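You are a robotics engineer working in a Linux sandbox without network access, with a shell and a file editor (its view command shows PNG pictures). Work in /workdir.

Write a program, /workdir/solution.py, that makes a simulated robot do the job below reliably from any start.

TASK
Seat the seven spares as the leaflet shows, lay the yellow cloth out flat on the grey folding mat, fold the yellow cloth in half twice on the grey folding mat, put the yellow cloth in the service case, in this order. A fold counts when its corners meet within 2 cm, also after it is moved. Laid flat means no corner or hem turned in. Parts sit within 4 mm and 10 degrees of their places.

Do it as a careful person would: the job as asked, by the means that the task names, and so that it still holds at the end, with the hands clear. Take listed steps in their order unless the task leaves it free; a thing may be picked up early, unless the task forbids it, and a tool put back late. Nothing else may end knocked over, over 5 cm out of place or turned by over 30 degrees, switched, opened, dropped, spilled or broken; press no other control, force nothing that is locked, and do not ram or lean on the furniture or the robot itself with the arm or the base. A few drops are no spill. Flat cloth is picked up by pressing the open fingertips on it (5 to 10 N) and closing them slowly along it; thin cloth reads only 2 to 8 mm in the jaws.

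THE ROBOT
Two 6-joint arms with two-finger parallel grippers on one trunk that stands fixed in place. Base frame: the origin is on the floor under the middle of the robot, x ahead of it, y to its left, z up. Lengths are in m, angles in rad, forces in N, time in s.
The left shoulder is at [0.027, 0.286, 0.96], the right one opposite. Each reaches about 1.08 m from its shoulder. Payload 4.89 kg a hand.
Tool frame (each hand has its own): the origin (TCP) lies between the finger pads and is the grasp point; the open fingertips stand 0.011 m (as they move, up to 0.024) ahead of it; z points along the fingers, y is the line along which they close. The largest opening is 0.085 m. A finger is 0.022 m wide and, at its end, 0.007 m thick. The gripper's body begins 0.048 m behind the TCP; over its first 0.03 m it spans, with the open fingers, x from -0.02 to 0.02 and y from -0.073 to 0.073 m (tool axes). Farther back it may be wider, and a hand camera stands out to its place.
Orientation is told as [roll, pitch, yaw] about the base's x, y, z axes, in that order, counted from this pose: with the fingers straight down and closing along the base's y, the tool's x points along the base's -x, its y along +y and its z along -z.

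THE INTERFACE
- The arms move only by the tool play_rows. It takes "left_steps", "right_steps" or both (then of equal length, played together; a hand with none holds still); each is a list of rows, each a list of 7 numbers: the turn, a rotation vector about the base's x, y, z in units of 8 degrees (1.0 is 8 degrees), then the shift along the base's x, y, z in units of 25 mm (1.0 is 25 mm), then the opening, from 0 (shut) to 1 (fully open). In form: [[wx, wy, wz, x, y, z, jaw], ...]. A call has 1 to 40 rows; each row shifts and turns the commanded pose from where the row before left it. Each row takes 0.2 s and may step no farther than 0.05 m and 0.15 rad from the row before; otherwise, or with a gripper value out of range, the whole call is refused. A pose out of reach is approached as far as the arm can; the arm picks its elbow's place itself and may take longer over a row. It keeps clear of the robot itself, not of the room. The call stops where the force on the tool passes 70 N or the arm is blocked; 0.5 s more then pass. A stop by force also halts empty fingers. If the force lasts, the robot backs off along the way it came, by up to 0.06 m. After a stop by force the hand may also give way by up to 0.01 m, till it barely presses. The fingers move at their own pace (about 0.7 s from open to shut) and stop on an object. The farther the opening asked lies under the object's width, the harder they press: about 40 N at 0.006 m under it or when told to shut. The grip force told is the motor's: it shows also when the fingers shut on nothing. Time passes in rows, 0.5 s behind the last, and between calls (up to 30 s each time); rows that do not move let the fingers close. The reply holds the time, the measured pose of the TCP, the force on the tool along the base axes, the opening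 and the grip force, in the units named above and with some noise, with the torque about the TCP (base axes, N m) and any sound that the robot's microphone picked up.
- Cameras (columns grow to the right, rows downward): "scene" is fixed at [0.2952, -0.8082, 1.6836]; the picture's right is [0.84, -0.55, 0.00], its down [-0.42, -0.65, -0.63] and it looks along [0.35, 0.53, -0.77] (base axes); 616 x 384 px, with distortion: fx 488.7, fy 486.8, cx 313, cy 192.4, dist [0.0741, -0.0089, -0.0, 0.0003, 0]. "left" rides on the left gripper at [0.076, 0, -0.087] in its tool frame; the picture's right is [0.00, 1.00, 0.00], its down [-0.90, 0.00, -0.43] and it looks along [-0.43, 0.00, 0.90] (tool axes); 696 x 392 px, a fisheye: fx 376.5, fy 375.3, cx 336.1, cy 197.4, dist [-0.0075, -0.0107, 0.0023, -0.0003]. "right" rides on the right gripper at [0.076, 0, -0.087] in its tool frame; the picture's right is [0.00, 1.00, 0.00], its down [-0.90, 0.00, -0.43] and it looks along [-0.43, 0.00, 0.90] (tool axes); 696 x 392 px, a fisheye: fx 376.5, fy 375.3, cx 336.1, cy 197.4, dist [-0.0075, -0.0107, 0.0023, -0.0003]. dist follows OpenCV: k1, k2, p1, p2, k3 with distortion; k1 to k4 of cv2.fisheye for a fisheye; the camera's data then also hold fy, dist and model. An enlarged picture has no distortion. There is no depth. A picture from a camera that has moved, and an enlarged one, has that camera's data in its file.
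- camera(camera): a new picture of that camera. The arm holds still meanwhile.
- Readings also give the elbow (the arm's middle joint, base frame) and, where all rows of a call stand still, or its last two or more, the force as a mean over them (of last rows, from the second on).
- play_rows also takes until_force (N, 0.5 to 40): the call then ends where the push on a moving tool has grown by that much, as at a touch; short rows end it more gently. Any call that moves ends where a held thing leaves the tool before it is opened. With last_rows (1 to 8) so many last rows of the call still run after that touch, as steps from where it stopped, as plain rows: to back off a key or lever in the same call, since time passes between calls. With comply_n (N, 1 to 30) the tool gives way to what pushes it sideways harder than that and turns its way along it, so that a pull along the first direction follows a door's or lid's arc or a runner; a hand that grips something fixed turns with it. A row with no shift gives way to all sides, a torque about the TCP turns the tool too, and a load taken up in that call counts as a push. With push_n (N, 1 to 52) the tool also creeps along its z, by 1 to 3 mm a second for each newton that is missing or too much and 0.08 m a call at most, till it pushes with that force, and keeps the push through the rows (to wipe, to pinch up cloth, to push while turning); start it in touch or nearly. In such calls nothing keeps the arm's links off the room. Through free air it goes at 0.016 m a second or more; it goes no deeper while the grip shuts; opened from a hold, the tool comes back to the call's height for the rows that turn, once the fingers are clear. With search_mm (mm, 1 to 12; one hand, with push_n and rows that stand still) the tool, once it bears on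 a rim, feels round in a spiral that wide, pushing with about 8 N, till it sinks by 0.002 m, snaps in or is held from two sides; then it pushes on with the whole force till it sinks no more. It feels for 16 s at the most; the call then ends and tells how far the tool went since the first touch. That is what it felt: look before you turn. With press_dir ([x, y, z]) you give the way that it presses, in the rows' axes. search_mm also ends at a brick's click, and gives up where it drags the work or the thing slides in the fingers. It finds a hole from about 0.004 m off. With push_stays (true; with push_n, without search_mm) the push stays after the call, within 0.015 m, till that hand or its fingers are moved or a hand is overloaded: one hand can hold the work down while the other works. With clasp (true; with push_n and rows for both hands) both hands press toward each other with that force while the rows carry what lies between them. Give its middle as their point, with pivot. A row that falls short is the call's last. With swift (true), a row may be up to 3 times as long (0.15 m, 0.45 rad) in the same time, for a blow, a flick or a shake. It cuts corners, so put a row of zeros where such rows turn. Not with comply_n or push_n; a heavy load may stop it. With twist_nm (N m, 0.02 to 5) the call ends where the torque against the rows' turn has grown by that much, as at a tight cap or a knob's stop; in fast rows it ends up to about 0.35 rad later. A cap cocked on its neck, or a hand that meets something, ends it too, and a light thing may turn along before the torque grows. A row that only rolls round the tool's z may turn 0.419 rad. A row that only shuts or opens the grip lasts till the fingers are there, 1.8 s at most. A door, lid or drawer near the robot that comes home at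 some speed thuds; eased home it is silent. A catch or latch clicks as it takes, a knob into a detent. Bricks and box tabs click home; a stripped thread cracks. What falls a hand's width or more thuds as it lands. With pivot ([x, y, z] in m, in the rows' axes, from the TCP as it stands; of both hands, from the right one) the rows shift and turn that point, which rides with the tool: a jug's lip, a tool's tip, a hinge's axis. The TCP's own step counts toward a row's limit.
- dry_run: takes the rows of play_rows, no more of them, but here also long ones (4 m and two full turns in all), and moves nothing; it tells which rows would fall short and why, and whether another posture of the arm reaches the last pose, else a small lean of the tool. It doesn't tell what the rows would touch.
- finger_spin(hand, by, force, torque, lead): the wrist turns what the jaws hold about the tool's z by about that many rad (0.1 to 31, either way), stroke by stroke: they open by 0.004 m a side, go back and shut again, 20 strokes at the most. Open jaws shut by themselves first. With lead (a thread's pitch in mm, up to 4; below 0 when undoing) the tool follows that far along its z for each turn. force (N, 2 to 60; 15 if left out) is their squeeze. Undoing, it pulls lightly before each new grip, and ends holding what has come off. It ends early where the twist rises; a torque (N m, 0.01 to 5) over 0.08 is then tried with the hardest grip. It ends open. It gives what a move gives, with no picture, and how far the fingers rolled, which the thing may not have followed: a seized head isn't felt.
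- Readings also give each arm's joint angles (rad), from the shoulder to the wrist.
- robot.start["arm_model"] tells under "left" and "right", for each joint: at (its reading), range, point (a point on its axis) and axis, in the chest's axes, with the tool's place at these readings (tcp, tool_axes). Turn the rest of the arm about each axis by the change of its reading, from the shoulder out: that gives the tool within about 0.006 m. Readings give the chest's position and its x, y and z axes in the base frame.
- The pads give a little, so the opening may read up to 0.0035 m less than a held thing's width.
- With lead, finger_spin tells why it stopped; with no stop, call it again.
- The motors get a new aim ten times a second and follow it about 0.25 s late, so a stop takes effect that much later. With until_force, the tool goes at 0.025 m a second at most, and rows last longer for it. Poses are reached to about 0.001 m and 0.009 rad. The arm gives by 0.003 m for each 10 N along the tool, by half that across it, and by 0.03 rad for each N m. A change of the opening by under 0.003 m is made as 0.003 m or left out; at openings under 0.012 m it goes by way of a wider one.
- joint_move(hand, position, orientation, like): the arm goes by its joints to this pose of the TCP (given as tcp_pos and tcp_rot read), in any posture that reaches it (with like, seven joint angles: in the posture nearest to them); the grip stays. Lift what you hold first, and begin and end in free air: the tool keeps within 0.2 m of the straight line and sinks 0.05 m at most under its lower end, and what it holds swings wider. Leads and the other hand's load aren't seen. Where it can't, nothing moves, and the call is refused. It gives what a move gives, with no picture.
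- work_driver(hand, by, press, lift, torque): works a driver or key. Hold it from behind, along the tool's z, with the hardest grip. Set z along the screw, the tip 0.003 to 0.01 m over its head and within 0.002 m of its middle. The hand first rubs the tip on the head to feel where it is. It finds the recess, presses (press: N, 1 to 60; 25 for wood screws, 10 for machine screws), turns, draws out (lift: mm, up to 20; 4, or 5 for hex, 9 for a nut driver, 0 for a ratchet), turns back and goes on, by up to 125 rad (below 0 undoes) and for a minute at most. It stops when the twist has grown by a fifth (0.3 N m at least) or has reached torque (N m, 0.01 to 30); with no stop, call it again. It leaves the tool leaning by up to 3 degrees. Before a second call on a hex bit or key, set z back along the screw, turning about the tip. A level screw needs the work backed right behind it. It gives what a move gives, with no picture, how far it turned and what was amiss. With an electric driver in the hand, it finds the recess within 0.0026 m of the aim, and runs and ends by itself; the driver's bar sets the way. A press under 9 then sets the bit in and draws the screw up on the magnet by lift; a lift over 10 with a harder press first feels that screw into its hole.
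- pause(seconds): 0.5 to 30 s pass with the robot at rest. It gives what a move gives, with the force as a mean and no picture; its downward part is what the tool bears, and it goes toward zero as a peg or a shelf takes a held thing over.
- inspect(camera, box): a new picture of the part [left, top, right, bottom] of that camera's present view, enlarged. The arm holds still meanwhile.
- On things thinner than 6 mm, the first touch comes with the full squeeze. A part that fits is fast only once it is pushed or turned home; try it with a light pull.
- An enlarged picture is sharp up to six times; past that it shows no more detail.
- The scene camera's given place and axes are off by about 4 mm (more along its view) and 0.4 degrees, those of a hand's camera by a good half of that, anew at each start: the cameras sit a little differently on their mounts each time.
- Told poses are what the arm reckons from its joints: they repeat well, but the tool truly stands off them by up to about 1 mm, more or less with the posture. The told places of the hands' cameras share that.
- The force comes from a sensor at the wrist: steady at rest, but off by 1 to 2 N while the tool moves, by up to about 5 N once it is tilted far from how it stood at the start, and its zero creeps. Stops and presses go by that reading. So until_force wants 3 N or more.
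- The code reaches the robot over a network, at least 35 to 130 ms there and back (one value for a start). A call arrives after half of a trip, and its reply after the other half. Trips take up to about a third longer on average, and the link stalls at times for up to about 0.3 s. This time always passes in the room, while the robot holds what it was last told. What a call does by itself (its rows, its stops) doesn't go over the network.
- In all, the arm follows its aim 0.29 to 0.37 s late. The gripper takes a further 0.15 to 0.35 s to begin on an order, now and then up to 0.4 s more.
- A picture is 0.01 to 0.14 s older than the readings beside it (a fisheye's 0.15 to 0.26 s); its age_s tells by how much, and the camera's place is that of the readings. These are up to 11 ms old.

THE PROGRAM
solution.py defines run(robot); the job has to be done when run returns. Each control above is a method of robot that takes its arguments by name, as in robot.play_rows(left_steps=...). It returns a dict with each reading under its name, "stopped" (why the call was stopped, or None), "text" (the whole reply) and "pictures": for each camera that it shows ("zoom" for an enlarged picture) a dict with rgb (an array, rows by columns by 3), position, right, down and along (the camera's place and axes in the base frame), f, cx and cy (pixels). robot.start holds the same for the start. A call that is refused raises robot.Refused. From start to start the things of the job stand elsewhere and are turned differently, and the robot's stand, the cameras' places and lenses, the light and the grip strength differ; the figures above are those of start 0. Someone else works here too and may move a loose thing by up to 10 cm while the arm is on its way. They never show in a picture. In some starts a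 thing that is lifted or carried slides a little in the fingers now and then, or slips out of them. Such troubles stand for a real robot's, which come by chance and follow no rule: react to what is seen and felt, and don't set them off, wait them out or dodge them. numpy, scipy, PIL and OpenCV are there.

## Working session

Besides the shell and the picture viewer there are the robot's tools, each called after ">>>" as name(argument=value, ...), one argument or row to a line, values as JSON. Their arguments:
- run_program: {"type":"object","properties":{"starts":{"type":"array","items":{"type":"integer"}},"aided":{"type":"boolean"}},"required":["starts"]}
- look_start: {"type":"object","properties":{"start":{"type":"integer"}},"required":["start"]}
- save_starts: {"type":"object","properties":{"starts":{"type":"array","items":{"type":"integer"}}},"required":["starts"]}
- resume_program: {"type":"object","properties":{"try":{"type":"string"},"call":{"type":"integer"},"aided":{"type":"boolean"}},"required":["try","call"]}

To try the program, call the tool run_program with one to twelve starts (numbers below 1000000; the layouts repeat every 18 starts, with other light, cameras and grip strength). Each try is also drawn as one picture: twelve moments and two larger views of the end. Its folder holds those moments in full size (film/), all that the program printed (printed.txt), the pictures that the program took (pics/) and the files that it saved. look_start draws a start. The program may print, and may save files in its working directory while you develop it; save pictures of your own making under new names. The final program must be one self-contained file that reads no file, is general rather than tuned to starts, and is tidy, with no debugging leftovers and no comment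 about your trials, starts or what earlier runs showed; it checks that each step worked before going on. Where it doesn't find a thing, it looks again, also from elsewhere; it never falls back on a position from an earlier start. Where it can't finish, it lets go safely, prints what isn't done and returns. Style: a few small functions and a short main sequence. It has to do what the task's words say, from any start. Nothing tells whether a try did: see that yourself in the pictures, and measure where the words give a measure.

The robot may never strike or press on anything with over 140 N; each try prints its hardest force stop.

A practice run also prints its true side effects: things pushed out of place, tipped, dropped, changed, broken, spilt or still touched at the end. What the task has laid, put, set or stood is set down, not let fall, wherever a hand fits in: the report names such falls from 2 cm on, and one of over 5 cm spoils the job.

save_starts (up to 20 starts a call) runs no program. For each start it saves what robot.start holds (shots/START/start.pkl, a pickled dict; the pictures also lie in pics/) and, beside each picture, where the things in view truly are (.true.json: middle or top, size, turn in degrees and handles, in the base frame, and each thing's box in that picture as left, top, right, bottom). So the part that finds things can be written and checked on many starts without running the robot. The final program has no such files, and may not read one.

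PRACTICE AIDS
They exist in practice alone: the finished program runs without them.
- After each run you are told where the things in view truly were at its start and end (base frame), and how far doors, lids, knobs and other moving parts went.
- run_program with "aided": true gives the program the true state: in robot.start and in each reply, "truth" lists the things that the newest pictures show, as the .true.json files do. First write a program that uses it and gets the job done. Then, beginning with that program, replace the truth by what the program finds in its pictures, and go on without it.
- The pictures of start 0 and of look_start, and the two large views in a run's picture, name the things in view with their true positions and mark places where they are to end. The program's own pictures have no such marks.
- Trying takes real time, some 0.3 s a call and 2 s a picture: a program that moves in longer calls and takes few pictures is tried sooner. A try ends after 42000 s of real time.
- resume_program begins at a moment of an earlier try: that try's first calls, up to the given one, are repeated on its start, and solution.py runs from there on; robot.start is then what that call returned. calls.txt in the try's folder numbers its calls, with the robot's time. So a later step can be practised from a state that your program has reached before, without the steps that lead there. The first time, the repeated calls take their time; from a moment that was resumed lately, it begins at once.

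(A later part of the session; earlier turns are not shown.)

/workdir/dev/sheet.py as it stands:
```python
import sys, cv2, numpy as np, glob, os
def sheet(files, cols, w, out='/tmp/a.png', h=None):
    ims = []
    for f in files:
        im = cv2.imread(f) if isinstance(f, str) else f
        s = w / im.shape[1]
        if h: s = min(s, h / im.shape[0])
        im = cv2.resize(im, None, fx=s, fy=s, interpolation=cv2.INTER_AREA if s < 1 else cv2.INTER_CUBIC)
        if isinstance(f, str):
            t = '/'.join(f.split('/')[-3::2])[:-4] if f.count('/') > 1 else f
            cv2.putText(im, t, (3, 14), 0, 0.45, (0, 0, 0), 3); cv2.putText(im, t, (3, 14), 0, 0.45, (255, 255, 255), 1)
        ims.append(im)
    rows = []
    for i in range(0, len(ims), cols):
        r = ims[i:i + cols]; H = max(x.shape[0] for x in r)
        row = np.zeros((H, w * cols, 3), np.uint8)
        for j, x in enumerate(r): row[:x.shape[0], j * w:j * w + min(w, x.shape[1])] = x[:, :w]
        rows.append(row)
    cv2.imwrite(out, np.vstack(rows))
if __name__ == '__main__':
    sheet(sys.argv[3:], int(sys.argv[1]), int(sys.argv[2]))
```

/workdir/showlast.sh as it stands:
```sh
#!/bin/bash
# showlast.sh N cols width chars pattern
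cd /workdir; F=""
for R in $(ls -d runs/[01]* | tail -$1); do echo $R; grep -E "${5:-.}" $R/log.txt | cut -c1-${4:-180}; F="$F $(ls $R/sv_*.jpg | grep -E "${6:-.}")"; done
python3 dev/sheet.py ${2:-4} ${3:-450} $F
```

```bash
cd /workdir; ./showlast.sh 3 4 450 170 'VARIANT|GAPS|shut|pinch|tighten|hung|lay' 'held_s|hung|_right|case'
```

```text
runs/122_start103
VARIANT s=103, op='e', where='crease', part=0.5, fin=0.07, bite=0.047, thick=0.005, up=[(0.06, 0.06), (0.09, 0.14)], lay_path=[(0.27, 0.15, 0), (0.27, 0.12, 0), (0.19, 0.
   GAPS [9, 13, 4, 3, 10, 12] 2d [1, 4, 4, 1, 4, 0] z [ 3. 12. 12.  0.] 0.26
 12  446s(  26) shut     right p=[0.7091 0.1475 0.7676] a=[ -0.  -0. -13.] w=0.0097 F=[1.1 4.6 5.2] g=20
 13  447s(  30) pinch    right p=[0.7089 0.1453 0.7742] a=[ -0.   0. -13.] w=0.0097 F=[ 0.6 -0.3 -0.8] g=20
   GAPS [11, 14, 2, 4, 11, 13] 2d [2, 4, 2, 4, 3, 2] z [ 2. 13. 13.  0.] 0.23
 19  452s(  50) hung     right p=[0.7083 0.0917 0.9066] a=[-0. -0.  0.] w=0.0094 F=[ 0.3 -0.1 -0.5] g=19
   side 20 hung [[[0.768, 0.095, 0.768], [0.763, 0.082, 0.772], [0.77, 0.085, 0.783], [0.759, 0.106, 0.764]]]
   GAPS [14, 30, 13, 15, 18, 26] 2d [14, 24, 8, 14, 10, 24] z [25. 29. 40. 21.] 0.08
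 26  468s( 110) lay      right p=[ 0.6602 -0.0758  0.7809] a=[-0. -0.  0.] w=0.0094 F=[ 0.3 -0.6  0.2] g=19
   side 27 lay [[[0.73, -0.179, 0.748], [0.728, -0.177, 0.758], [0.732, -0.167, 0.753], [0.717, -0.186, 0.745]]]
   GAPS [10, 25, 12, 15, 13, 19] 2d [3, 24, 11, 15, 12, 14] z [ 5. 15. 10.  2.] 0.24
   GAPS [11, 25, 12, 15, 13, 19] 2d [4, 24, 11, 15, 12, 13] z [ 5. 15. 10.  2.] 0.26
runs/123_start103
VARIANT s=103, op='e', where='crease', part=0.5, fin=0.07, bite=0.02, thick=0.005, up=[(0.035, 0.06), (0.09, 0.16)], lay_path=[(0.27, 0.17, 0), (0.27, 0.135, 0), (0.19, 0
   GAPS [9, 13, 4, 3, 10, 12] 2d [1, 4, 4, 1, 4, 0] z [ 3. 12. 12.  0.] 0.26
 12  447s(  27) shut     right p=[0.7094 0.1718 0.7701] a=[ -0.   2. -10.] w=0.0036 F=[0.  1.9 8.9] g=24
 13  448s(  32) pinch    right p=[0.7089 0.1707 0.7752] a=[ -0.   2. -10.] w=0.0022 F=[ 0.8 -0.5  0.8] g=24
   GAPS [9, 13, 5, 3, 10, 12] 2d [1, 5, 5, 1, 4, 0] z [ 3. 12. 12.  0.] 0.25
 19  453s(  56) hung     right p=[0.7089 0.0917 0.9265] a=[-1.  0. -0.] w=0.0014 F=[ 0.2  0.3 -0.1] g=24
   side 20 hung [[[0.777, 0.042, 0.748], [0.738, 0.101, 0.762], [0.731, 0.094, 0.753], [0.775, 0.044, 0.743]]]
   GAPS [72, 67, 13, 6, 70, 71] 2d [71, 67, 10, 3, 69, 68] z [ 5. 19. 10.  0.] 0.16
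 26  470s( 113) lay      right p=[ 0.6605 -0.0512  0.7811] a=[-0.  0. -0.] w=0.0014 F=[ 0.5 -0.3  0.3] g=24
   side 27 lay [[[0.646, -0.121, 0.745], [0.705, -0.166, 0.774], [0.699, -0.171, 0.777], [0.649, -0.108, 0.746]]]
   GAPS [80, 86, 8, 13, 80, 85] 2d [74, 80, 8, 13, 73, 81] z [ 2. 31. 34.  3.] 0.24
   GAPS [81, 87, 8, 13, 81, 86] 2d [76, 80, 8, 13, 74, 81] z [ 2. 31. 34.  2.] 0.25
runs/124_start103
VARIANT s=103, op='e', where='hem', part=0.75, flip=0, fin=0.07, bite=0.047, thick=0.005, up=[(0.035, 0.04)], lay_path=[(0.1, 0.04, 0), (0.04, 0.035, 0), (0.047, 0.014, 0
   GAPS [9, 13, 4, 3, 10, 12] 2d [1, 4, 4, 1, 4, 0] z [ 3. 12. 12.  0.] 0.26
 12  446s(  27) shut     right p=[0.7441 0.0729 0.7678] a=[-1. -0. 13.] w=0.0086 F=[-0.6 -3.8  6.6] g=21
 13  447s(  33) pinch    right p=[0.743  0.0739 0.7751] a=[-1. -0. 13.] w=0.0079 F=[ 0.5 -0.4  0.2] g=19
   GAPS [15, 21, 10, 14, 19, 12] 2d [9, 14, 7, 14, 3, 8] z [ 7. 19. 26. 10.] 0.24
 18  449s(  51) hung     right p=[0.7426 0.0756 0.8068] a=[-1. -0.  0.] w=0.0076 F=[-0.3  0.1 -0.5] g=19
   side 19 hung [[[0.772, 0.066, 0.783], [0.767, 0.061, 0.796], [0.772, 0.069, 0.802], [0.759, 0.061, 0.783]]]
   GAPS [15, 24, 11, 14, 19, 15] 2d [7, 15, 9, 14, 3, 8] z [40. 53. 59. 40.] 0.21
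 22  456s(  89) lay      right p=[ 0.6939 -0.124   0.7814] a=[-0.  0. -0.] w=0.0076 F=[ 0.4 -0.2  1.3] g=19
   side 23 lay [[[0.723, -0.133, 0.758], [0.718, -0.138, 0.771], [0.724, -0.13, 0.776], [0.708, -0.14, 0.761]]]
   GAPS [15, 24, 11, 17, 18, 14] 2d [7, 19, 10, 17, 3, 10] z [15. 28. 33. 18.] 0.22
   GAPS [13, 12, 9, 6, 10, 18] 2d [4, 4, 7, 4, 8, 5] z [ 7. 19. 13.  2.] 0.26
```

View /tmp/a.png

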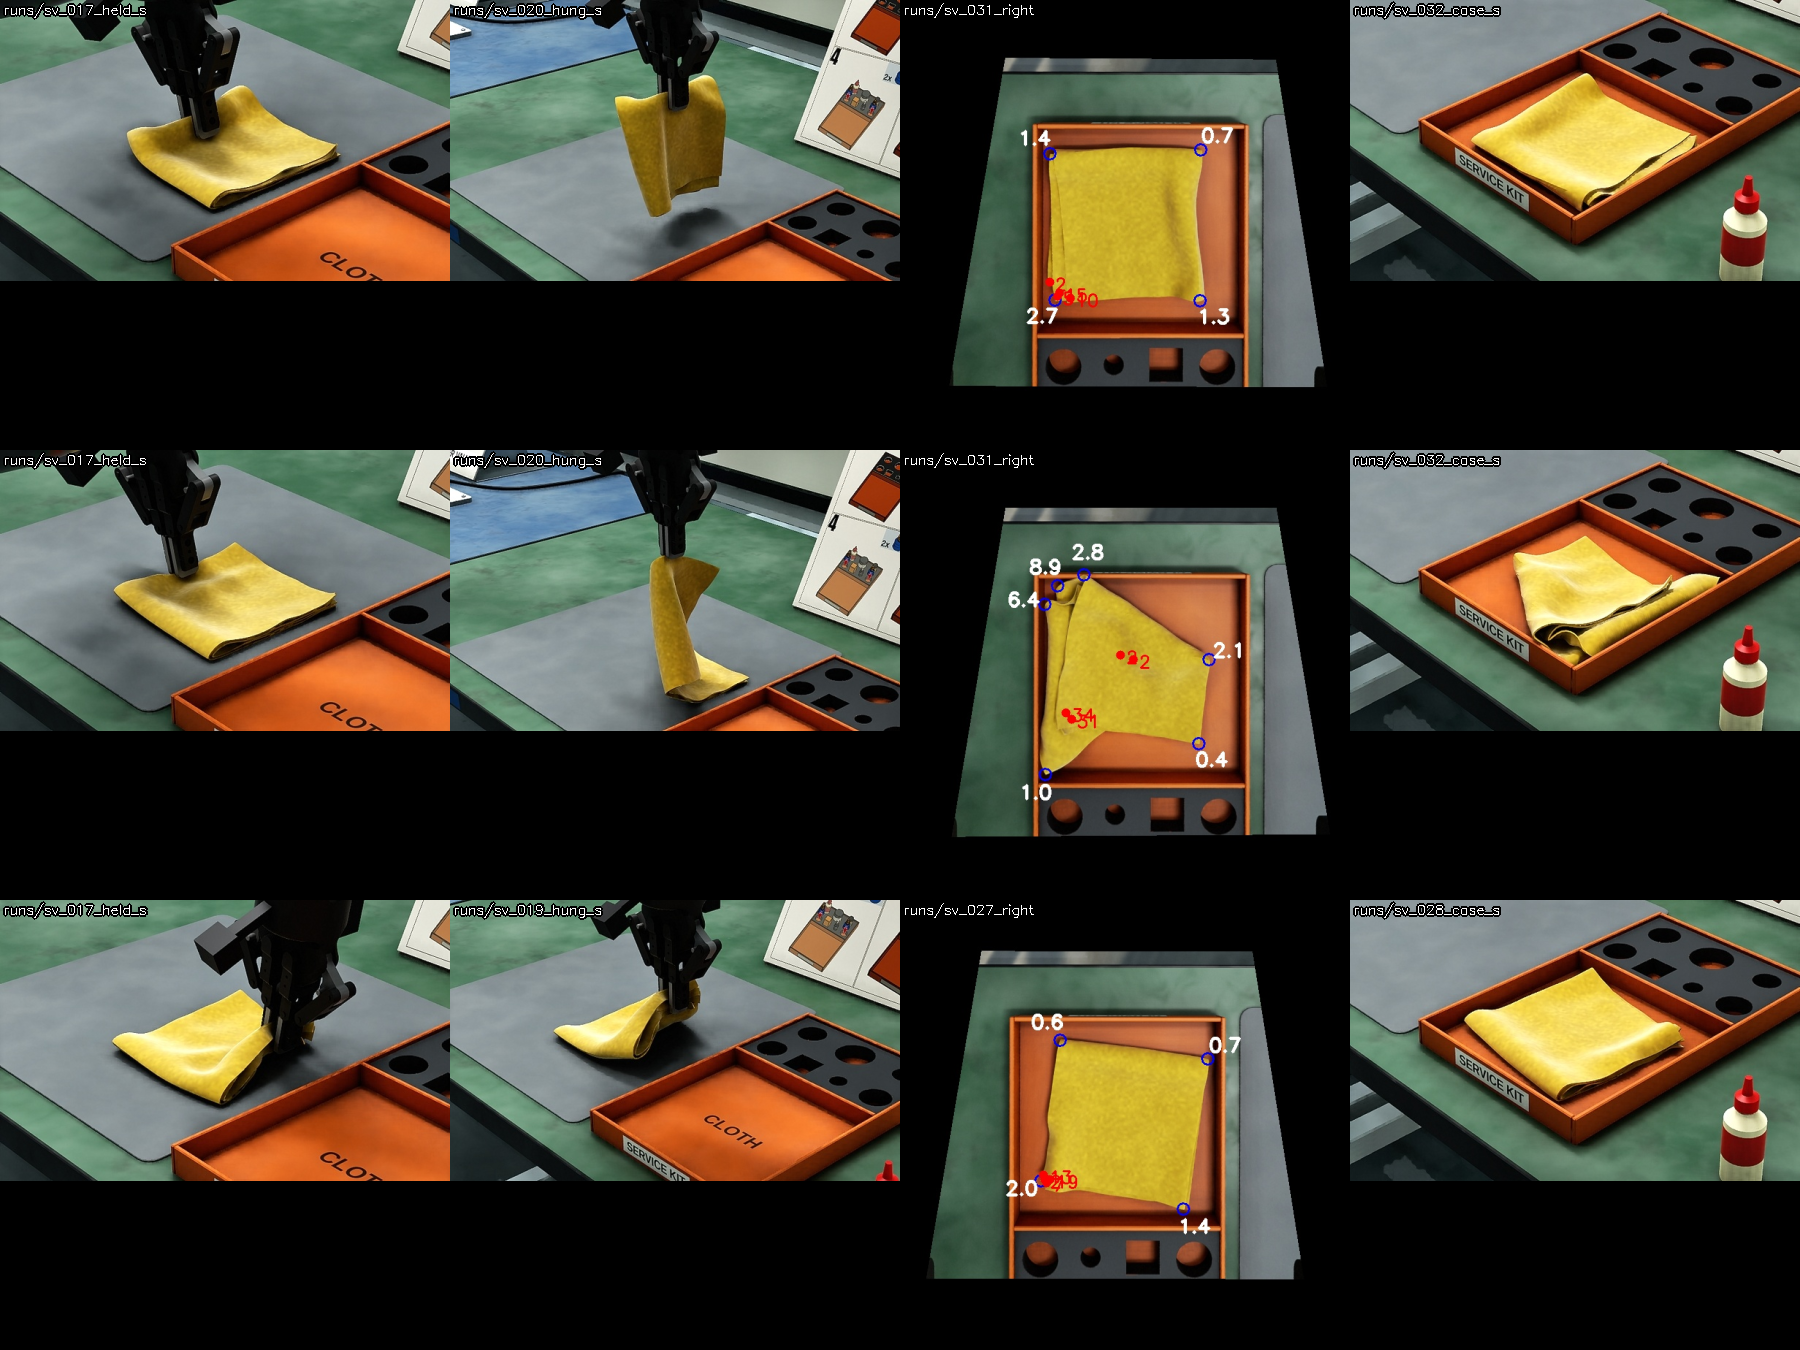

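```bash
cd /workdir; cat > queue.txt <<'EOF'
s=103, op='e', where='hem', part=0.5, flip=0, fin=0.07, bite=0.047, thick=0.005, up=[(0.035, 0.04)], lay_path=[(0.1, 0.04, 0), (0.04, 0.035, 0), (0.047, 0.014, 0)]
s=103, op='e', where='hem', part=0.65, flip=0, fin=0.07, bite=0.047, thick=0.005, up=[(0.035, 0.04)], lay_path=[(0.1, 0.04, 0), (0.04, 0.035, 0), (0.047, 0.014, 0)]
s=103, op='e', where='hem', part=0.65, flip=0, fin=0.07, bite=0.066, thick=0.005, up=[(0.055, 0.04)], lay_path=[(0.12, 0.04, 0), (0.06, 0.035, 0), (0.066, 0.014, 0)]
EOF
```

```text
(no output)
```

>>> resume_program(
  try="107_start103",
  call=216,
  aided=true,
)

```text
start 103: the program ran to its end; ended at 462 s after 28 calls; force stops 0; side effects: none; picture: runs/125_start103/film.png
truly, at the start (base frame, m): oil bottle middle [0.629, -0.302, 0.782], turned 110.0 degrees; grease pot middle [0.757, -0.445, 0.762], turned -88.0 degrees; filter cartridge middle [0.938, -0.156, 0.764], turned -130.0 degrees; spare relay middle [0.847, -0.306, 0.762], turned -53.0 degrees; shock absorber middle [0.693, -0.402, 0.77], turned -120.0 degrees; suction cup middle [0.921, -0.241, 0.761], turned -131.0 degrees; suction cup middle [0.77, -0.298, 0.761], turned 11.0 degrees; yellow cloth middle [0.667, 0.476, 0.757], its own corners [[0.698, 0.539, 0.741], [0.663, 0.471, 0.741], [0.618, 0.352, 0.748], [0.591, 0.523, 0.741]], 27% lying open; grey folding mat top [0.738, 0.193, 0.742], turned -90.0 degrees; case top [0.661, -0.1, 0.744], turned -90.0 degrees; service case middle [0.72, -0.1, 0.752], turned -90.0 degrees
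truly, at the end (base frame, m): oil bottle middle [0.629, -0.302, 0.782], turned 110.0 degrees; grease pot middle [0.757, -0.445, 0.762], turned -88.0 degrees; filter cartridge middle [0.938, -0.156, 0.764], turned -130.0 degrees; spare relay middle [0.847, -0.306, 0.762], turned -53.0 degrees; shock absorber middle [0.693, -0.402, 0.77], turned -120.0 degrees; suction cup middle [0.921, -0.241, 0.761], turned -131.0 degrees; suction cup middle [0.77, -0.298, 0.761], turned 11.0 degrees; yellow cloth middle [0.663, -0.1, 0.749], its own corners [[0.723, -0.168, 0.746], [0.724, -0.166, 0.753], [0.718, -0.174, 0.753], [0.725, -0.167, 0.745]], 26% lying open; grey folding mat top [0.738, 0.193, 0.742], turned -90.0 degrees; case top [0.661, -0.1, 0.744], turned -90.0 degrees; service case middle [0.72, -0.1, 0.752], turned -90.0 degrees; yellow plug middle [0.712, 0.864, 0.747], turned -90.0 degrees
```

>>> resume_program(
  try="107_start103",
  call=216,
  aided=true,
)

```text
start 103: the program ran to its end; ended at 463 s after 28 calls; force stops 0; side effects: none; picture: runs/126_start103/film.png
truly, at the start (base frame, m): oil bottle middle [0.629, -0.302, 0.782], turned 110.0 degrees; grease pot middle [0.757, -0.445, 0.762], turned -88.0 degrees; filter cartridge middle [0.938, -0.156, 0.764], turned -130.0 degrees; spare relay middle [0.847, -0.306, 0.762], turned -53.0 degrees; shock absorber middle [0.693, -0.402, 0.77], turned -120.0 degrees; suction cup middle [0.921, -0.241, 0.761], turned -131.0 degrees; suction cup middle [0.77, -0.298, 0.761], turned 11.0 degrees; yellow cloth middle [0.667, 0.476, 0.757], its own corners [[0.698, 0.539, 0.741], [0.663, 0.471, 0.741], [0.618, 0.352, 0.748], [0.591, 0.523, 0.741]], 27% lying open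; grey folding mat top [0.738, 0.193, 0.742], turned -90.0 degrees; case top [0.661, -0.1, 0.744], turned -90.0 degrees; service case middle [0.72, -0.1, 0.752], turned -90.0 degrees
truly, at the end (base frame, m): oil bottle middle [0.629, -0.302, 0.782], turned 110.0 degrees; grease pot middle [0.757, -0.445, 0.762], turned -88.0 degrees; filter cartridge middle [0.938, -0.156, 0.764], turned -130.0 degrees; spare relay middle [0.847, -0.306, 0.762], turned -53.0 degrees; shock absorber middle [0.693, -0.402, 0.77], turned -120.0 degrees; suction cup middle [0.921, -0.241, 0.761], turned -131.0 degrees; suction cup middle [0.77, -0.298, 0.761], turned 11.0 degrees; yellow cloth middle [0.665, -0.096, 0.75], its own corners [[0.725, -0.161, 0.746], [0.726, -0.16, 0.756], [0.721, -0.166, 0.755], [0.724, -0.16, 0.745]], 25% lying open; grey folding mat top [0.738, 0.193, 0.742], turned -90.0 degrees; case top [0.661, -0.1, 0.744], turned -90.0 degrees; service case middle [0.72, -0.1, 0.752], turned -90.0 degrees; yellow plug middle [0.712, 0.864, 0.747], turned -90.0 degrees
```

>>> resume_program(
  try="107_start103",
  call=216,
  aided=true,
)

```text
start 103: the program ran to its end; ended at 462 s after 28 calls; force stops 0; side effects: none; picture: runs/127_start103/film.png
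truly, at the start (base frame, m): oil bottle middle [0.629, -0.302, 0.782], turned 110.0 degrees; grease pot middle [0.757, -0.445, 0.762], turned -88.0 degrees; filter cartridge middle [0.938, -0.156, 0.764], turned -130.0 degrees; spare relay middle [0.847, -0.306, 0.762], turned -53.0 degrees; shock absorber middle [0.693, -0.402, 0.77], turned -120.0 degrees; suction cup middle [0.921, -0.241, 0.761], turned -131.0 degrees; suction cup middle [0.77, -0.298, 0.761], turned 11.0 degrees; yellow cloth middle [0.667, 0.476, 0.757], its own corners [[0.698, 0.539, 0.741], [0.663, 0.471, 0.741], [0.618, 0.352, 0.748], [0.591, 0.523, 0.741]], 27% lying open; grey folding mat top [0.738, 0.193, 0.742], turned -90.0 degrees; case top [0.661, -0.1, 0.744], turned -90.0 degrees; service case middle [0.72, -0.1, 0.752], turned -90.0 degrees
truly, at the end (base frame, m): oil bottle middle [0.629, -0.302, 0.782], turned 110.0 degrees; grease pot middle [0.757, -0.445, 0.762], turned -88.0 degrees; filter cartridge middle [0.938, -0.156, 0.764], turned -130.0 degrees; spare relay middle [0.847, -0.306, 0.762], turned -53.0 degrees; shock absorber middle [0.693, -0.402, 0.77], turned -120.0 degrees; suction cup middle [0.921, -0.241, 0.761], turned -131.0 degrees; suction cup middle [0.77, -0.298, 0.761], turned 11.0 degrees; yellow cloth middle [0.662, -0.088, 0.749], its own corners [[0.729, -0.144, 0.748], [0.724, -0.157, 0.75], [0.716, -0.162, 0.745], [0.729, -0.144, 0.745]], 27% lying open; grey folding mat top [0.738, 0.193, 0.742], turned -90.0 degrees; case top [0.661, -0.1, 0.744], turned -90.0 degrees; service case middle [0.72, -0.1, 0.752], turned -90.0 degrees; yellow plug middle [0.712, 0.864, 0.747], turned -90.0 degrees
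```

```bash
cd /workdir; ./showlast.sh 3 4 450 170 'VARIANT|GAPS|shut|pinch|tighten|hung|lay' 'held_s|hung|_right|case'
```

```text
runs/125_start103
VARIANT s=103, op='e', where='hem', part=0.5, flip=0, fin=0.07, bite=0.047, thick=0.005, up=[(0.035, 0.04)], lay_path=[(0.1, 0.04, 0), (0.04, 0.035, 0), (0.047, 0.014, 0)
   GAPS [9, 13, 4, 3, 10, 12] 2d [1, 4, 4, 1, 4, 0] z [ 3. 12. 12.  0.] 0.26
 12  445s(  22) shut     right p=[0.7083 0.0729 0.7677] a=[-1. -0. 13.] w=0.0079 F=[-0.5 -4.6  6.2] g=23
 13  446s(  29) pinch    right p=[0.7078 0.0742 0.7751] a=[-1. -0. 13.] w=0.0076 F=[ 0.3 -0.2  0.3] g=22
   GAPS [14, 32, 12, 12, 23, 24] 2d [2, 9, 9, 7, 7, 6] z [ 9. 23. 31.  0.] 0.23
 18  449s(  46) hung     right p=[0.7079 0.076  0.8071] a=[-1. -0.  0.] w=0.0076 F=[ 0.2  0.2 -0.8] g=22
   side 19 hung [[[0.767, 0.049, 0.789], [0.767, 0.054, 0.8], [0.765, 0.052, 0.811], [0.761, 0.052, 0.778]]]
   GAPS [12, 33, 11, 13, 22, 23] 2d [5, 4, 3, 7, 4, 6] z [46. 57. 68. 35.] 0.2
 22  455s(  80) lay      right p=[ 0.66   -0.1238  0.7808] a=[0. 0. 0.] w=0.0076 F=[-0.1 -0.2  2.8] g=22
   side 23 lay [[[0.714, -0.156, 0.768], [0.716, -0.148, 0.782], [0.711, -0.154, 0.788], [0.708, -0.153, 0.755]]]
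   GAPS [16, 33, 10, 15, 20, 29] 2d [8, 3, 8, 7, 4, 9] z [25. 39. 45. 12.] 0.22
   GAPS [7, 13, 10, 2, 10, 8] 2d [2, 10, 10, 2, 8, 1] z [ 3. 10. 10.  2.] 0.26
runs/126_start103
VARIANT s=103, op='e', where='hem', part=0.65, flip=0, fin=0.07, bite=0.047, thick=0.005, up=[(0.035, 0.04)], lay_path=[(0.1, 0.04, 0), (0.04, 0.035, 0), (0.047, 0.014, 0
   GAPS [9, 13, 4, 3, 10, 12] 2d [1, 4, 4, 1, 4, 0] z [ 3. 12. 12.  0.] 0.26
 12  446s(  28) shut     right p=[0.7292 0.0733 0.7686] a=[-1.  0. 13.] w=0.0086 F=[-1.5 -2.9  6.2] g=24
 13  447s(  35) pinch    right p=[0.7287 0.0744 0.7758] a=[-1. -0. 13.] w=0.0076 F=[0.2 1.  0.8] g=22
   GAPS [12, 31, 11, 11, 22, 22] 2d [5, 12, 4, 7, 5, 11] z [14. 25. 35.  6.] 0.22
 18  450s(  53) hung     right p=[0.7287 0.0754 0.8071] a=[-1.  0.  0.] w=0.0076 F=[ 0.2  0.  -0.8] g=21
   side 19 hung [[[0.773, 0.064, 0.789], [0.769, 0.062, 0.801], [0.77, 0.064, 0.813], [0.772, 0.068, 0.781]]]
   GAPS [13, 32, 12, 9, 24, 21] 2d [4, 4, 2, 4, 3, 7] z [46. 58. 70. 38.] 0.21
 22  456s(  90) lay      right p=[ 0.6798 -0.1237  0.7804] a=[-0.  0.  0.] w=0.0076 F=[-0.3 -0.1  1.2] g=21
   side 23 lay [[[0.724, -0.135, 0.763], [0.72, -0.137, 0.774], [0.722, -0.134, 0.784], [0.723, -0.132, 0.755]]]
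   GAPS [12, 29, 11, 9, 21, 20] 2d [4, 2, 4, 3, 2, 6] z [20. 31. 41. 12.] 0.22
   GAPS [10, 12, 8, 2, 11, 11] 2d [1, 7, 8, 1, 6, 2] z [ 3. 13. 12.  2.] 0.25
runs/127_start103
VARIANT s=103, op='e', where='hem', part=0.65, flip=0, fin=0.07, bite=0.066, thick=0.005, up=[(0.055, 0.04)], lay_path=[(0.12, 0.04, 0), (0.06, 0.035, 0), (0.066, 0.014, 
   GAPS [9, 13, 4, 3, 10, 12] 2d [1, 4, 4, 1, 4, 0] z [ 3. 12. 12.  0.] 0.26
 12  445s(  31) shut     right p=[0.7286 0.0914 0.7675] a=[-1.  0. 13.] w=0.0083 F=[-0.8 -4.5  5.8] g=23
 13  447s(  39) pinch    right p=[0.7284 0.0928 0.7761] a=[-1.  0. 13.] w=0.0068 F=[ 0.4 -0.8  0. ] g=20
   GAPS [2, 13, 4, 13, 5, 14] 2d [2, 9, 2, 7, 4, 8] z [17. 18. 15.  6.] 0.22
 18  449s(  60) hung     right p=[0.7295 0.0955 0.8064] a=[-1.  0.  0.] w=0.0068 F=[ 0.  -0.6 -0.2] g=19
   side 19 hung [[[0.773, 0.079, 0.792], [0.77, 0.078, 0.795], [0.768, 0.076, 0.792], [0.772, 0.085, 0.779]]]
   GAPS [4, 16, 4, 14, 6, 18] 2d [3, 10, 3, 6, 6, 7] z [49. 52. 49. 36.] 0.21
 22  455s(  87) lay      right p=[ 0.6805 -0.1046  0.7815] a=[-0.  0. -0.] w=0.0068 F=[ 0.4 -0.4  3.2] g=19
   side 23 lay [[[0.722, -0.121, 0.769], [0.721, -0.122, 0.771], [0.719, -0.123, 0.768], [0.723, -0.118, 0.757]]]
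   GAPS [2, 13, 4, 12, 4, 15] 2d [1, 6, 2, 3, 4, 4] z [26. 28. 25. 14.] 0.21
   GAPS [14, 22, 11, 3, 22, 15] 2d [14, 22, 9, 0, 22, 14] z [5. 7. 2. 2.] 0.27
```

View /tmp/a.png

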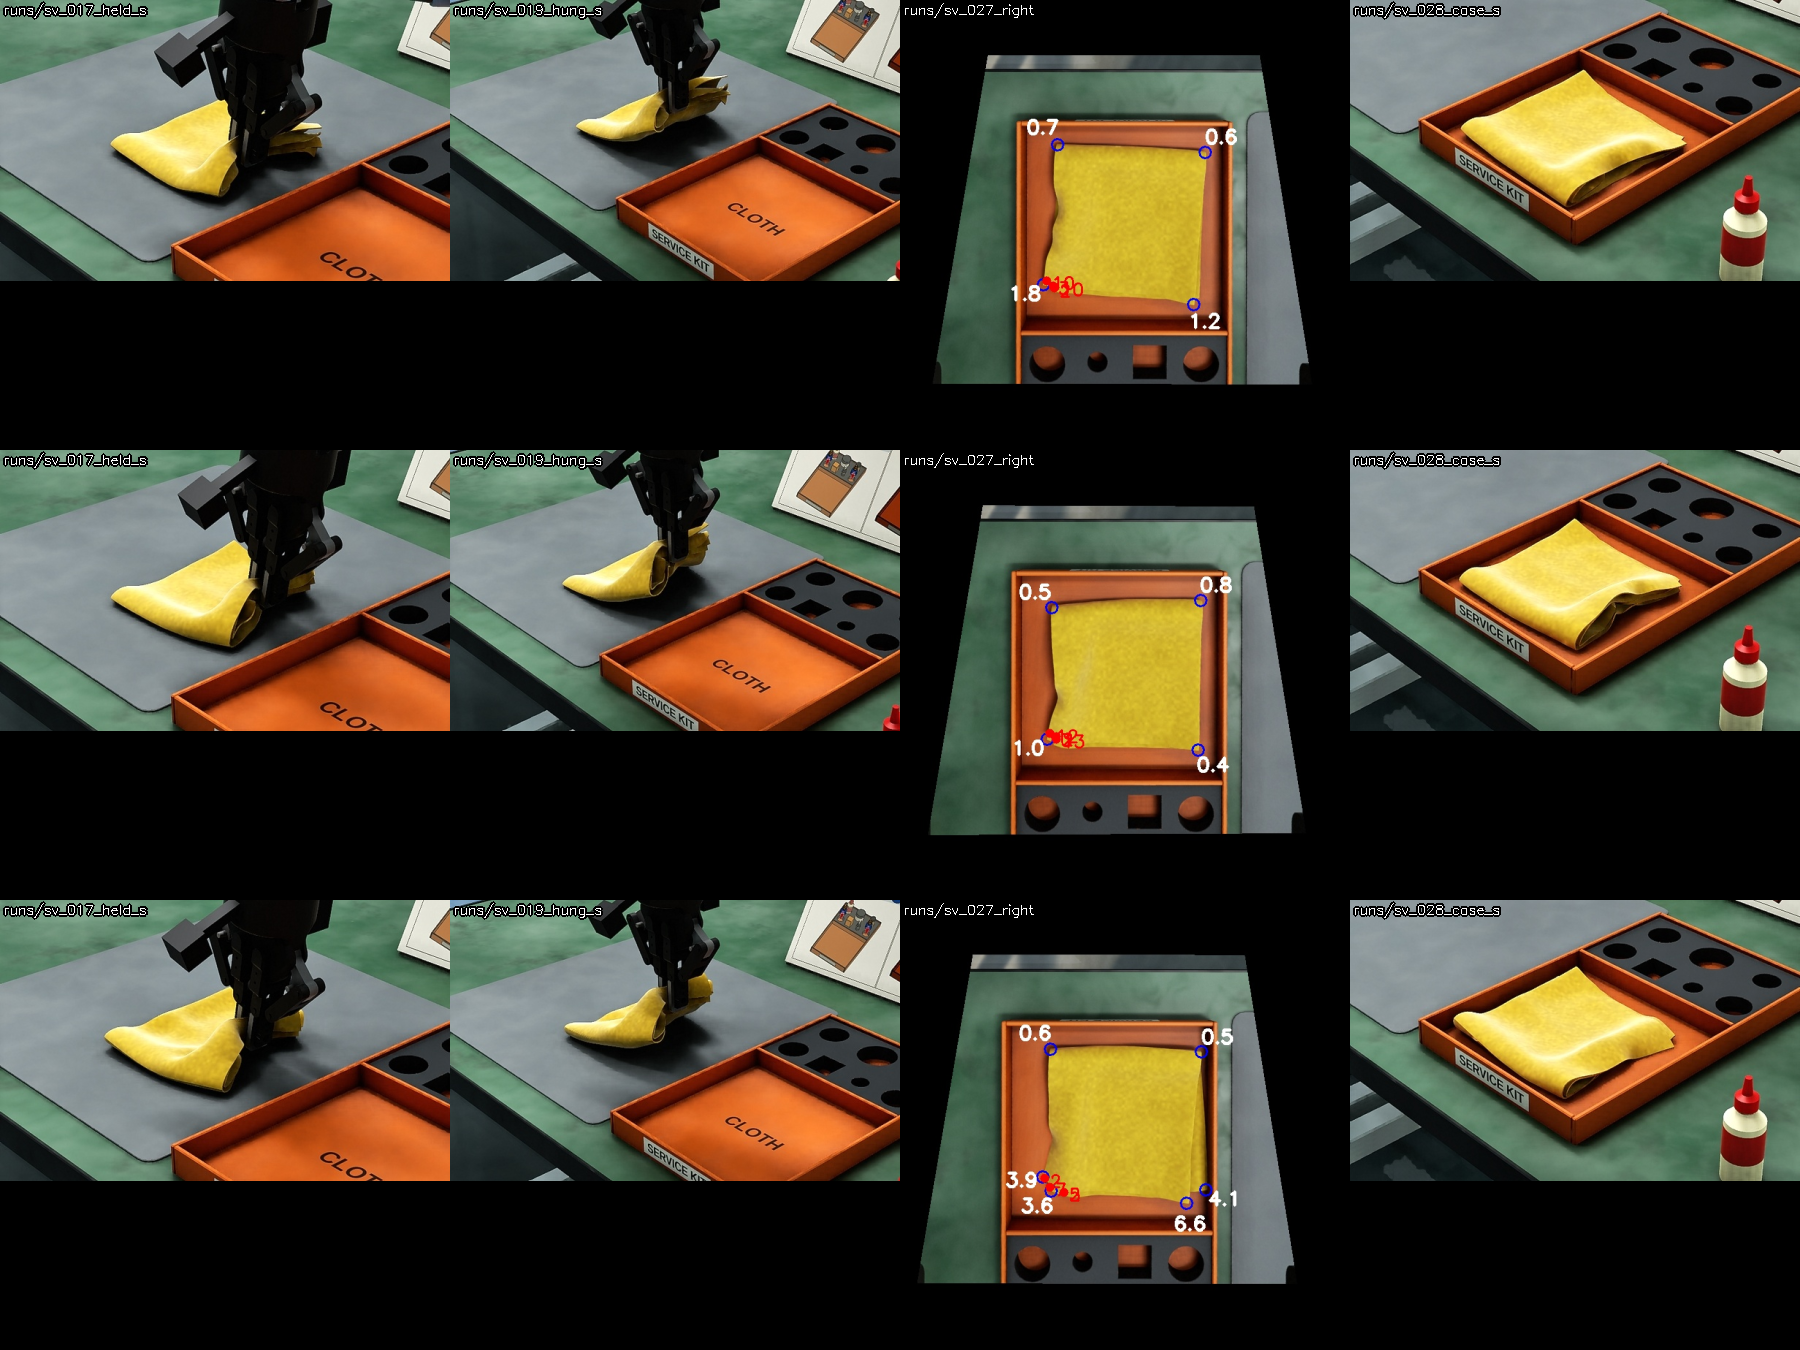

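```bash
cd /workdir; cp -r src /tmp/src_bak_0330; diff /tmp/src_bak_0030/e_flat.py src/e_flat.py; diff /tmp/src_bak_0030/f_fold.py src/f_fold.py | head -60; grep -n "def off_limits" -A14 src/c_spares.py;  grep -n "def clearance" -A14 src/c_spares.py; grep -n "def obstacles" -A14 src/c_spares.py; grep -n "def find_case" -A25 src/c_spares.py
```

```text
73a74,82
> def tighten(arms, hands, **options):
>     """Jaws stop at the first resistance, so that a soft pleat which gives way is held loosely: ease them and shut them again."""
>     for _ in range(3):
>         loose = [hand for hand in hands if arms.width(hand) > 0.004 and arms.reading[hand + '_finger_force'] < 15]
>         arms.say('tighten', *loose)  #D
>         if loose:
>             arms.move({hand: dict(w=arms.width(hand) + P.ease) for hand in loose}, each(loose, w=0), each(loose, 2), **options)
> 
> 
78a88
>     tighten(arms, hands, push_n=7)
87c97
<     wide = bite + 0.003
---
>     wide = bite + 0.003 + 0.004 * (thick > 0.002)
235c245
<     """Each hand's y and pitch on the near hem: the wrists keep apart, and away from the left shoulder."""
---
>     """Each hand's y, pitch and camera side on the near hem: the wrists keep apart, and away from the left shoulder."""
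237c247
<     return dict(left=(left, splay - away), right=(right, splay + away))
---
>     return dict(left=(left, splay - away, 1), right=(right, splay + away, -1))
241c251
<     """A leg with both hands closing along x and slanted toward the robot, the nearer fingertips at x and z over the table."""
---
>     """A leg with the hands closing along x and slanted toward the robot, the nearer fingertips at x and z over the table."""
243,244c253,254
<     for hand, (y, pitch) in grip.items():
<         yaw, roll = -90 * SIDE[hand], slant * SIDE[hand]
---
>     for hand, (y, pitch, side) in grip.items():
>         yaw, roll = -90 * side, slant * side
256,258c266,268
< def take_faces(arms, scene, grip, least=0.0009):
<     """Scoop up the hem that overhangs the table's edge and grip it by its faces, which does not crease it.
<     Gives the hands' slant, or None if they do not both hold at least that thickness."""
---
> def take_faces(arms, scene, grip, most=45):
>     """Scoop up the edge that overhangs the table and grip it by its faces, which does not crease it.
>     Gives the hands' slant, or None if they do not all hold it."""
262d271
<     hang = overhang(scene)
264,265c273,274
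<     for slant in range(45, 0, -5):
<         if arms.can(at(-hang - 0.025, 0.03), at(-hang - 0.025, -0.024)):
---
>     for slant in range(most, 0, -5):
>         if arms.can(at(-0.043, 0.03), at(-0.043, -0.024)):
267c276
<     arms.move(at(-hang - 0.025, 0.03), at(-hang - 0.025, -0.024), step=0.025)
---
>     arms.move(at(-0.043, 0.03), at(-0.043, -0.024), step=0.025)
269,273c278,283
<     arms.move(at(-0.01, -0.009, 0.035, n=4), each(HANDS, 2), at(0.014 - hang, 0.001, 0.014, n=5), at(0.017 - hang, 0.0065, 0.004, n=1),
<               each(HANDS, w=0), each(HANDS, 2))
<     arms.say('faces%d' % slant, *HANDS)  #D
<     if SNAP: [snap(arms, h, np.r_[scene.brink, grip[h][0], 0.75], 0.05, 'faces') for h in HANDS]  #D
<     if min(map(arms.width, HANDS)) > least:
---
>     arms.move(at(-0.008, -0.009, n=3), at(-0.003, 0.002, n=3), at(0, P.lift, n=2))
>     if SNAP > 1: [snap(arms, h, np.r_[scene.brink, grip[h][0], 0.75], 0.05, 'lifted') for h in grip]; truth_gaps(arms)  #D
>     arms.move(at(0, P.lift, 0.03, n=4), at(0, P.lift, 0.014, n=4), at(0, P.lift, 0.004, n=1), each(grip, w=0), each(grip, 2))
>     arms.say('faces%d' % slant, *grip)  #D
>     if SNAP: [snap(arms, h, np.r_[scene.brink, grip[h][0], 0.75], 0.05, 'faces') for h in grip]; truth_gaps(arms)  #D
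>     if has_cloth(arms, *grip):
275c285
<     arms.move(at(-0.01, -0.009, 0.035, n=4), each(HANDS, 3), at(-hang - 0.025, -0.024), at(-hang - 0.025, 0.05), step=0.02)
---
>     arms.move(at(0, P.lift, n=4), each(grip, 3), at(-0.012, -0.012), at(-0.043, -0.012), at(-0.043, 0.05), step=0.02)
41c41
<     slant = take_faces(arms, scene, grip, 0.0025)
---
>     slant = take_faces(arms, scene, grip)
52a53,83
> def press_crease(arms, scene, cloth):
>     """Press the round second crease flat, which also draws the halves level."""
>     stand_by(arms, 'right', scene)
>     for part, opening in P.press:
>         tip = hem_at(*corners_of(cloth)[[3, 0]], part)
>         over = dict(p=[*tip.at - P.inside * tip.out, MAT_TOP + 0.012 + tip_ahead(opening)], yaw=heading(-tip.out), w=opening)
>         hover(arms, {'left': dict(over, p=np.add(over['p'], [0, 0, -0.02]))})
>         arms.go('left', over, step=0.008)
>         arms.move(each(['left'], 8), push_n=P.pn)
>         arms.say('pressed', 'left')  #D
>         if SNAP: sideview(arms, np.r_[tip.at + [0.03, 0], 0.75], 'press', 0.08); truth_gaps(arms)  #D
>         arms.move(each(['left'], 2, by=[0, 0, 0.03]))
> 
> 
> def draw_out(arms, scene, cloth):
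>     """Pinch the folded cloth at its closed corner, where no layer can slip, and draw its second crease out over the table's edge."""
>     stand_by(arms, 'right', scene)
>     corners = corners_of(cloth)
>     out = unit(corners[3] - corners[1])
>     tip = Tip(cloth.outline[(cloth.outline @ out).argmax()], out)
>     way = corners[3, 0] - scene.brink + P.out
>     grip = {'left': (tip, heading(out) - 90)}
>     goal = {'left': (Tip(tip.at + [-way, P.side * way], along(135)), 45)}
>     if pinch(arms, grip, P.bite, P.thick):
>         if SNAP: snap(arms, 'left', np.r_[tip.at, 0.755], 0.06, 'held'); truth_gaps(arms); sideview(arms, np.r_[cloth.outline.mean(0), 0.75], 'held', 0.1)  #D
>         arms.move(fingers(goal, P.bite - P.back, 0.013), step=0.015)
>         arms.say('drawn', 'left')  #D
>         if SNAP: snap(arms, 'left', arms.pos('left') - [0, 0, 0.02], 0.06, 'drawn'); truth_gaps(arms)  #D
>         arms.move(fingers(goal, P.bite - P.back - 0.04, 0.013, 0.045, n=4), each(goal, 3), each(goal, 3, by=[0, 0, 0.05]))
> 
> 
54c85
<     """Pinch up all layers behind the second crease, draw the folded cloth over the case's wall and lay it in the large compartment."""
---
>     """Take all layers of the second crease by their faces, draw the cloth over the case's wall and lay it in the large compartment."""
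57,58c88
<     tip = hem_at(*corners_of(cloth)[[3, 0]], 0.5)
<     grip = {'right': (tip, heading(-tip.out) - 90)}
---
>     grip = {'right': (corners_of(cloth)[[0, 3], 1].mean(), 0, 1)}
60c90,91
<     if not pinch(arms, grip, P.bite, P.thick):
---
>     slant = take_faces(arms, scene, grip, P.most)
>     if not slant:
62,63c93,94
<     arms.move(fingers(grip, 0.06, 0.06), fingers(grip, 0.09, 0.13), step=0.012)
<     arms.move(fingers(goal, 0.26, 0.13), step=0.02)
---
>     arms.move(on_hem(grip, scene.brink + 0.025, 0.06, slant), on_hem(grip, scene.brink + 0.06, 0.145, 0), step=0.015)
>     arms.move(fingers(goal, 0.26, 0.14), step=0.02)
65,66c96,98
<     arms.move(fingers(goal, 0.19, 0.075), fingers(goal, 0.06, 0.06), fingers(goal, 0.008, 0.035, step=0.01), step=0.015)
<     arms.move(fingers(goal, 0, 0.009), step=0.005, until_force=5)
---
140:def off_limits(places, scene):
141-    """Where no loose spare can be: the leaflet, which has pictures of them, and the pockets already filled."""
142-    x, y = np.moveaxis(local(places, scene.leaflet), -1, 0)
143-    filled = [norm(places - pocket(k, scene.case)[:2]) < 0.012 for k in range(scene.filled)]
144-    return np.any([(x > -0.008) & (abs(y) < 0.228 + np.clip(x, 0, 0.06)), *filled], 0)
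145-
146-
147-def turns_of(name, state, step):
148-    return np.arange(0, 360 if state == 'lying' else 90 if name == 'relay' else 1, step)
149-
150-
151-def spot_spares(arms, scene, mid, names, fallen=False):
152-    """Likely places of the named spares, best first, from three views round mid; fallen also seeks toppled ones."""
153-    pics = [arms.view('right', np.r_[mid + [dx, dy], TABLE], 0.27, 0.38, yaw, 5)
154-            for dx, dy, yaw in ((0.04, 0.05, 55), (-0.04, 0, 0), (0.04, -0.02, -55))]
247:def clearance(at, yaw, opening, tips, scene):
248-    """The least room round the open hand with its fingertips at height tips, up to 2 cm."""
249-    points = obstacles(scene)
250-    points = points[points[:, 2] > tips]
251-    x, y = abs(local(points, np.r_[at[:2], yaw])).T
252-    up = points[:, 2] - tips
253-    out = np.minimum(0.073, opening / 2 + np.interp(up, [0, 0.02, 0.04, 0.06], [0.008, 0.011, 0.026, 0.05]))
254-    return np.maximum(x - np.interp(up, [0.025, 0.04], [0.012, 0.02]), y - out).min(initial=0.02)
255-
256-
257-def best_yaw(spare, gap, scene):
258-    """The hand's yaw with the most room round a standing spare."""
259-    _, _, width, tips = SPARES[spare.name]
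260-    yaws = wrap(spare.pose[2], 90) + np.array([-90, 0, 90]) if spare.name == 'relay' else np.arange(-90, 91, 10)
261-    return max(yaws[abs(yaws) < 105],
233:def obstacles(scene):
234-    """Points (x, y, z) on the case's walls, the leaflet and the other spares."""
235-    walls = [np.linspace((x, -0.094), (x, 0.094), 40) for x in (-0.15, 0.035, 0.15)]
236-    walls += [np.linspace((-0.15, y), (0.15, y), 60) for y in (-0.094, 0.094)]
237-    points = [(*at, TABLE + 0.024) for at in placed(np.vstack(walls), scene.case)]
238-    points += [(*placed([0.36 * z, y], scene.leaflet), TABLE + z) for z in (0.03, 0.08, 0.14) for y in np.linspace(-0.22, 0.22, 45)]
239-    seated = [Spare(POCKETS[k][0], pocket(k, scene.case), floor=CASE_FLOOR) for k in range(scene.filled)]
240-    for name, pose, _, floor, _ in scene.loose + seated:
241-        radius, height = SPARES[name][:2]
242-        for r, z in (radius, min(height, 0.024 if name == 'cup' else 0.058)), (0.008, height):
243-            points += [(*pose[:2] + r * along(a), floor + z) for a in range(0, 360, 20)]
244-    return np.array(points)
245-
246-
247-def clearance(at, yaw, opening, tips, scene):
115:def find_case(arms, filled=0, case=None):
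116-    """The case's pose; it is searched for if it is not where it last stood."""
117-    for yaw in 0, -90, 90, 0:
118-        rough = search(arms, 'right', CASE, 'service case') if case is None else case
119-        pic = foam_view(arms, rough, yaw=yaw) if FOAM[filled:] else arms.view('right', np.r_[rough[:2], FOAM_TOP], 0.2, 0.32, yaw)
120-        case = sight_case(pic, rough, filled)
121-        if case is not None:
122-            return case
123-    raise Unfinished('the pockets of the case were not found')
124-
125-
126-def calibrate_on_case(arms, case):
127-    pics = [foam_view(arms, case, height, yaw) for height, yaw in ((0.14, 0), (0.14, -90), (0.28, -90), (0.28, 90), (0.14, 90))]
128-    landmarks = [((19, shape, 'rim', 1), np.divide(spot, 1000)) for _, spot, shape in POCKETS]
129-    arms.mount['right'], case = calibrate(pics, landmarks, case, 0.0002)
130-    return case
131-
132-
133-def floor_at(places, scene):
134-    """The height of what a spare would lie on."""
135-    x, y = np.moveaxis(local(places, scene.case), -1, 0)
136-    in_case, on_mat = (abs(x) < 0.152) & (abs(y) < 0.096), abs(local(places, scene.mat)).max(-1) < 0.178
137-    return np.select([in_case & (x > 0.035), in_case, on_mat], [FOAM_TOP, CASE_FLOOR, MAT_TOP], TABLE)
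138-
139-
140-def off_limits(places, scene):
```

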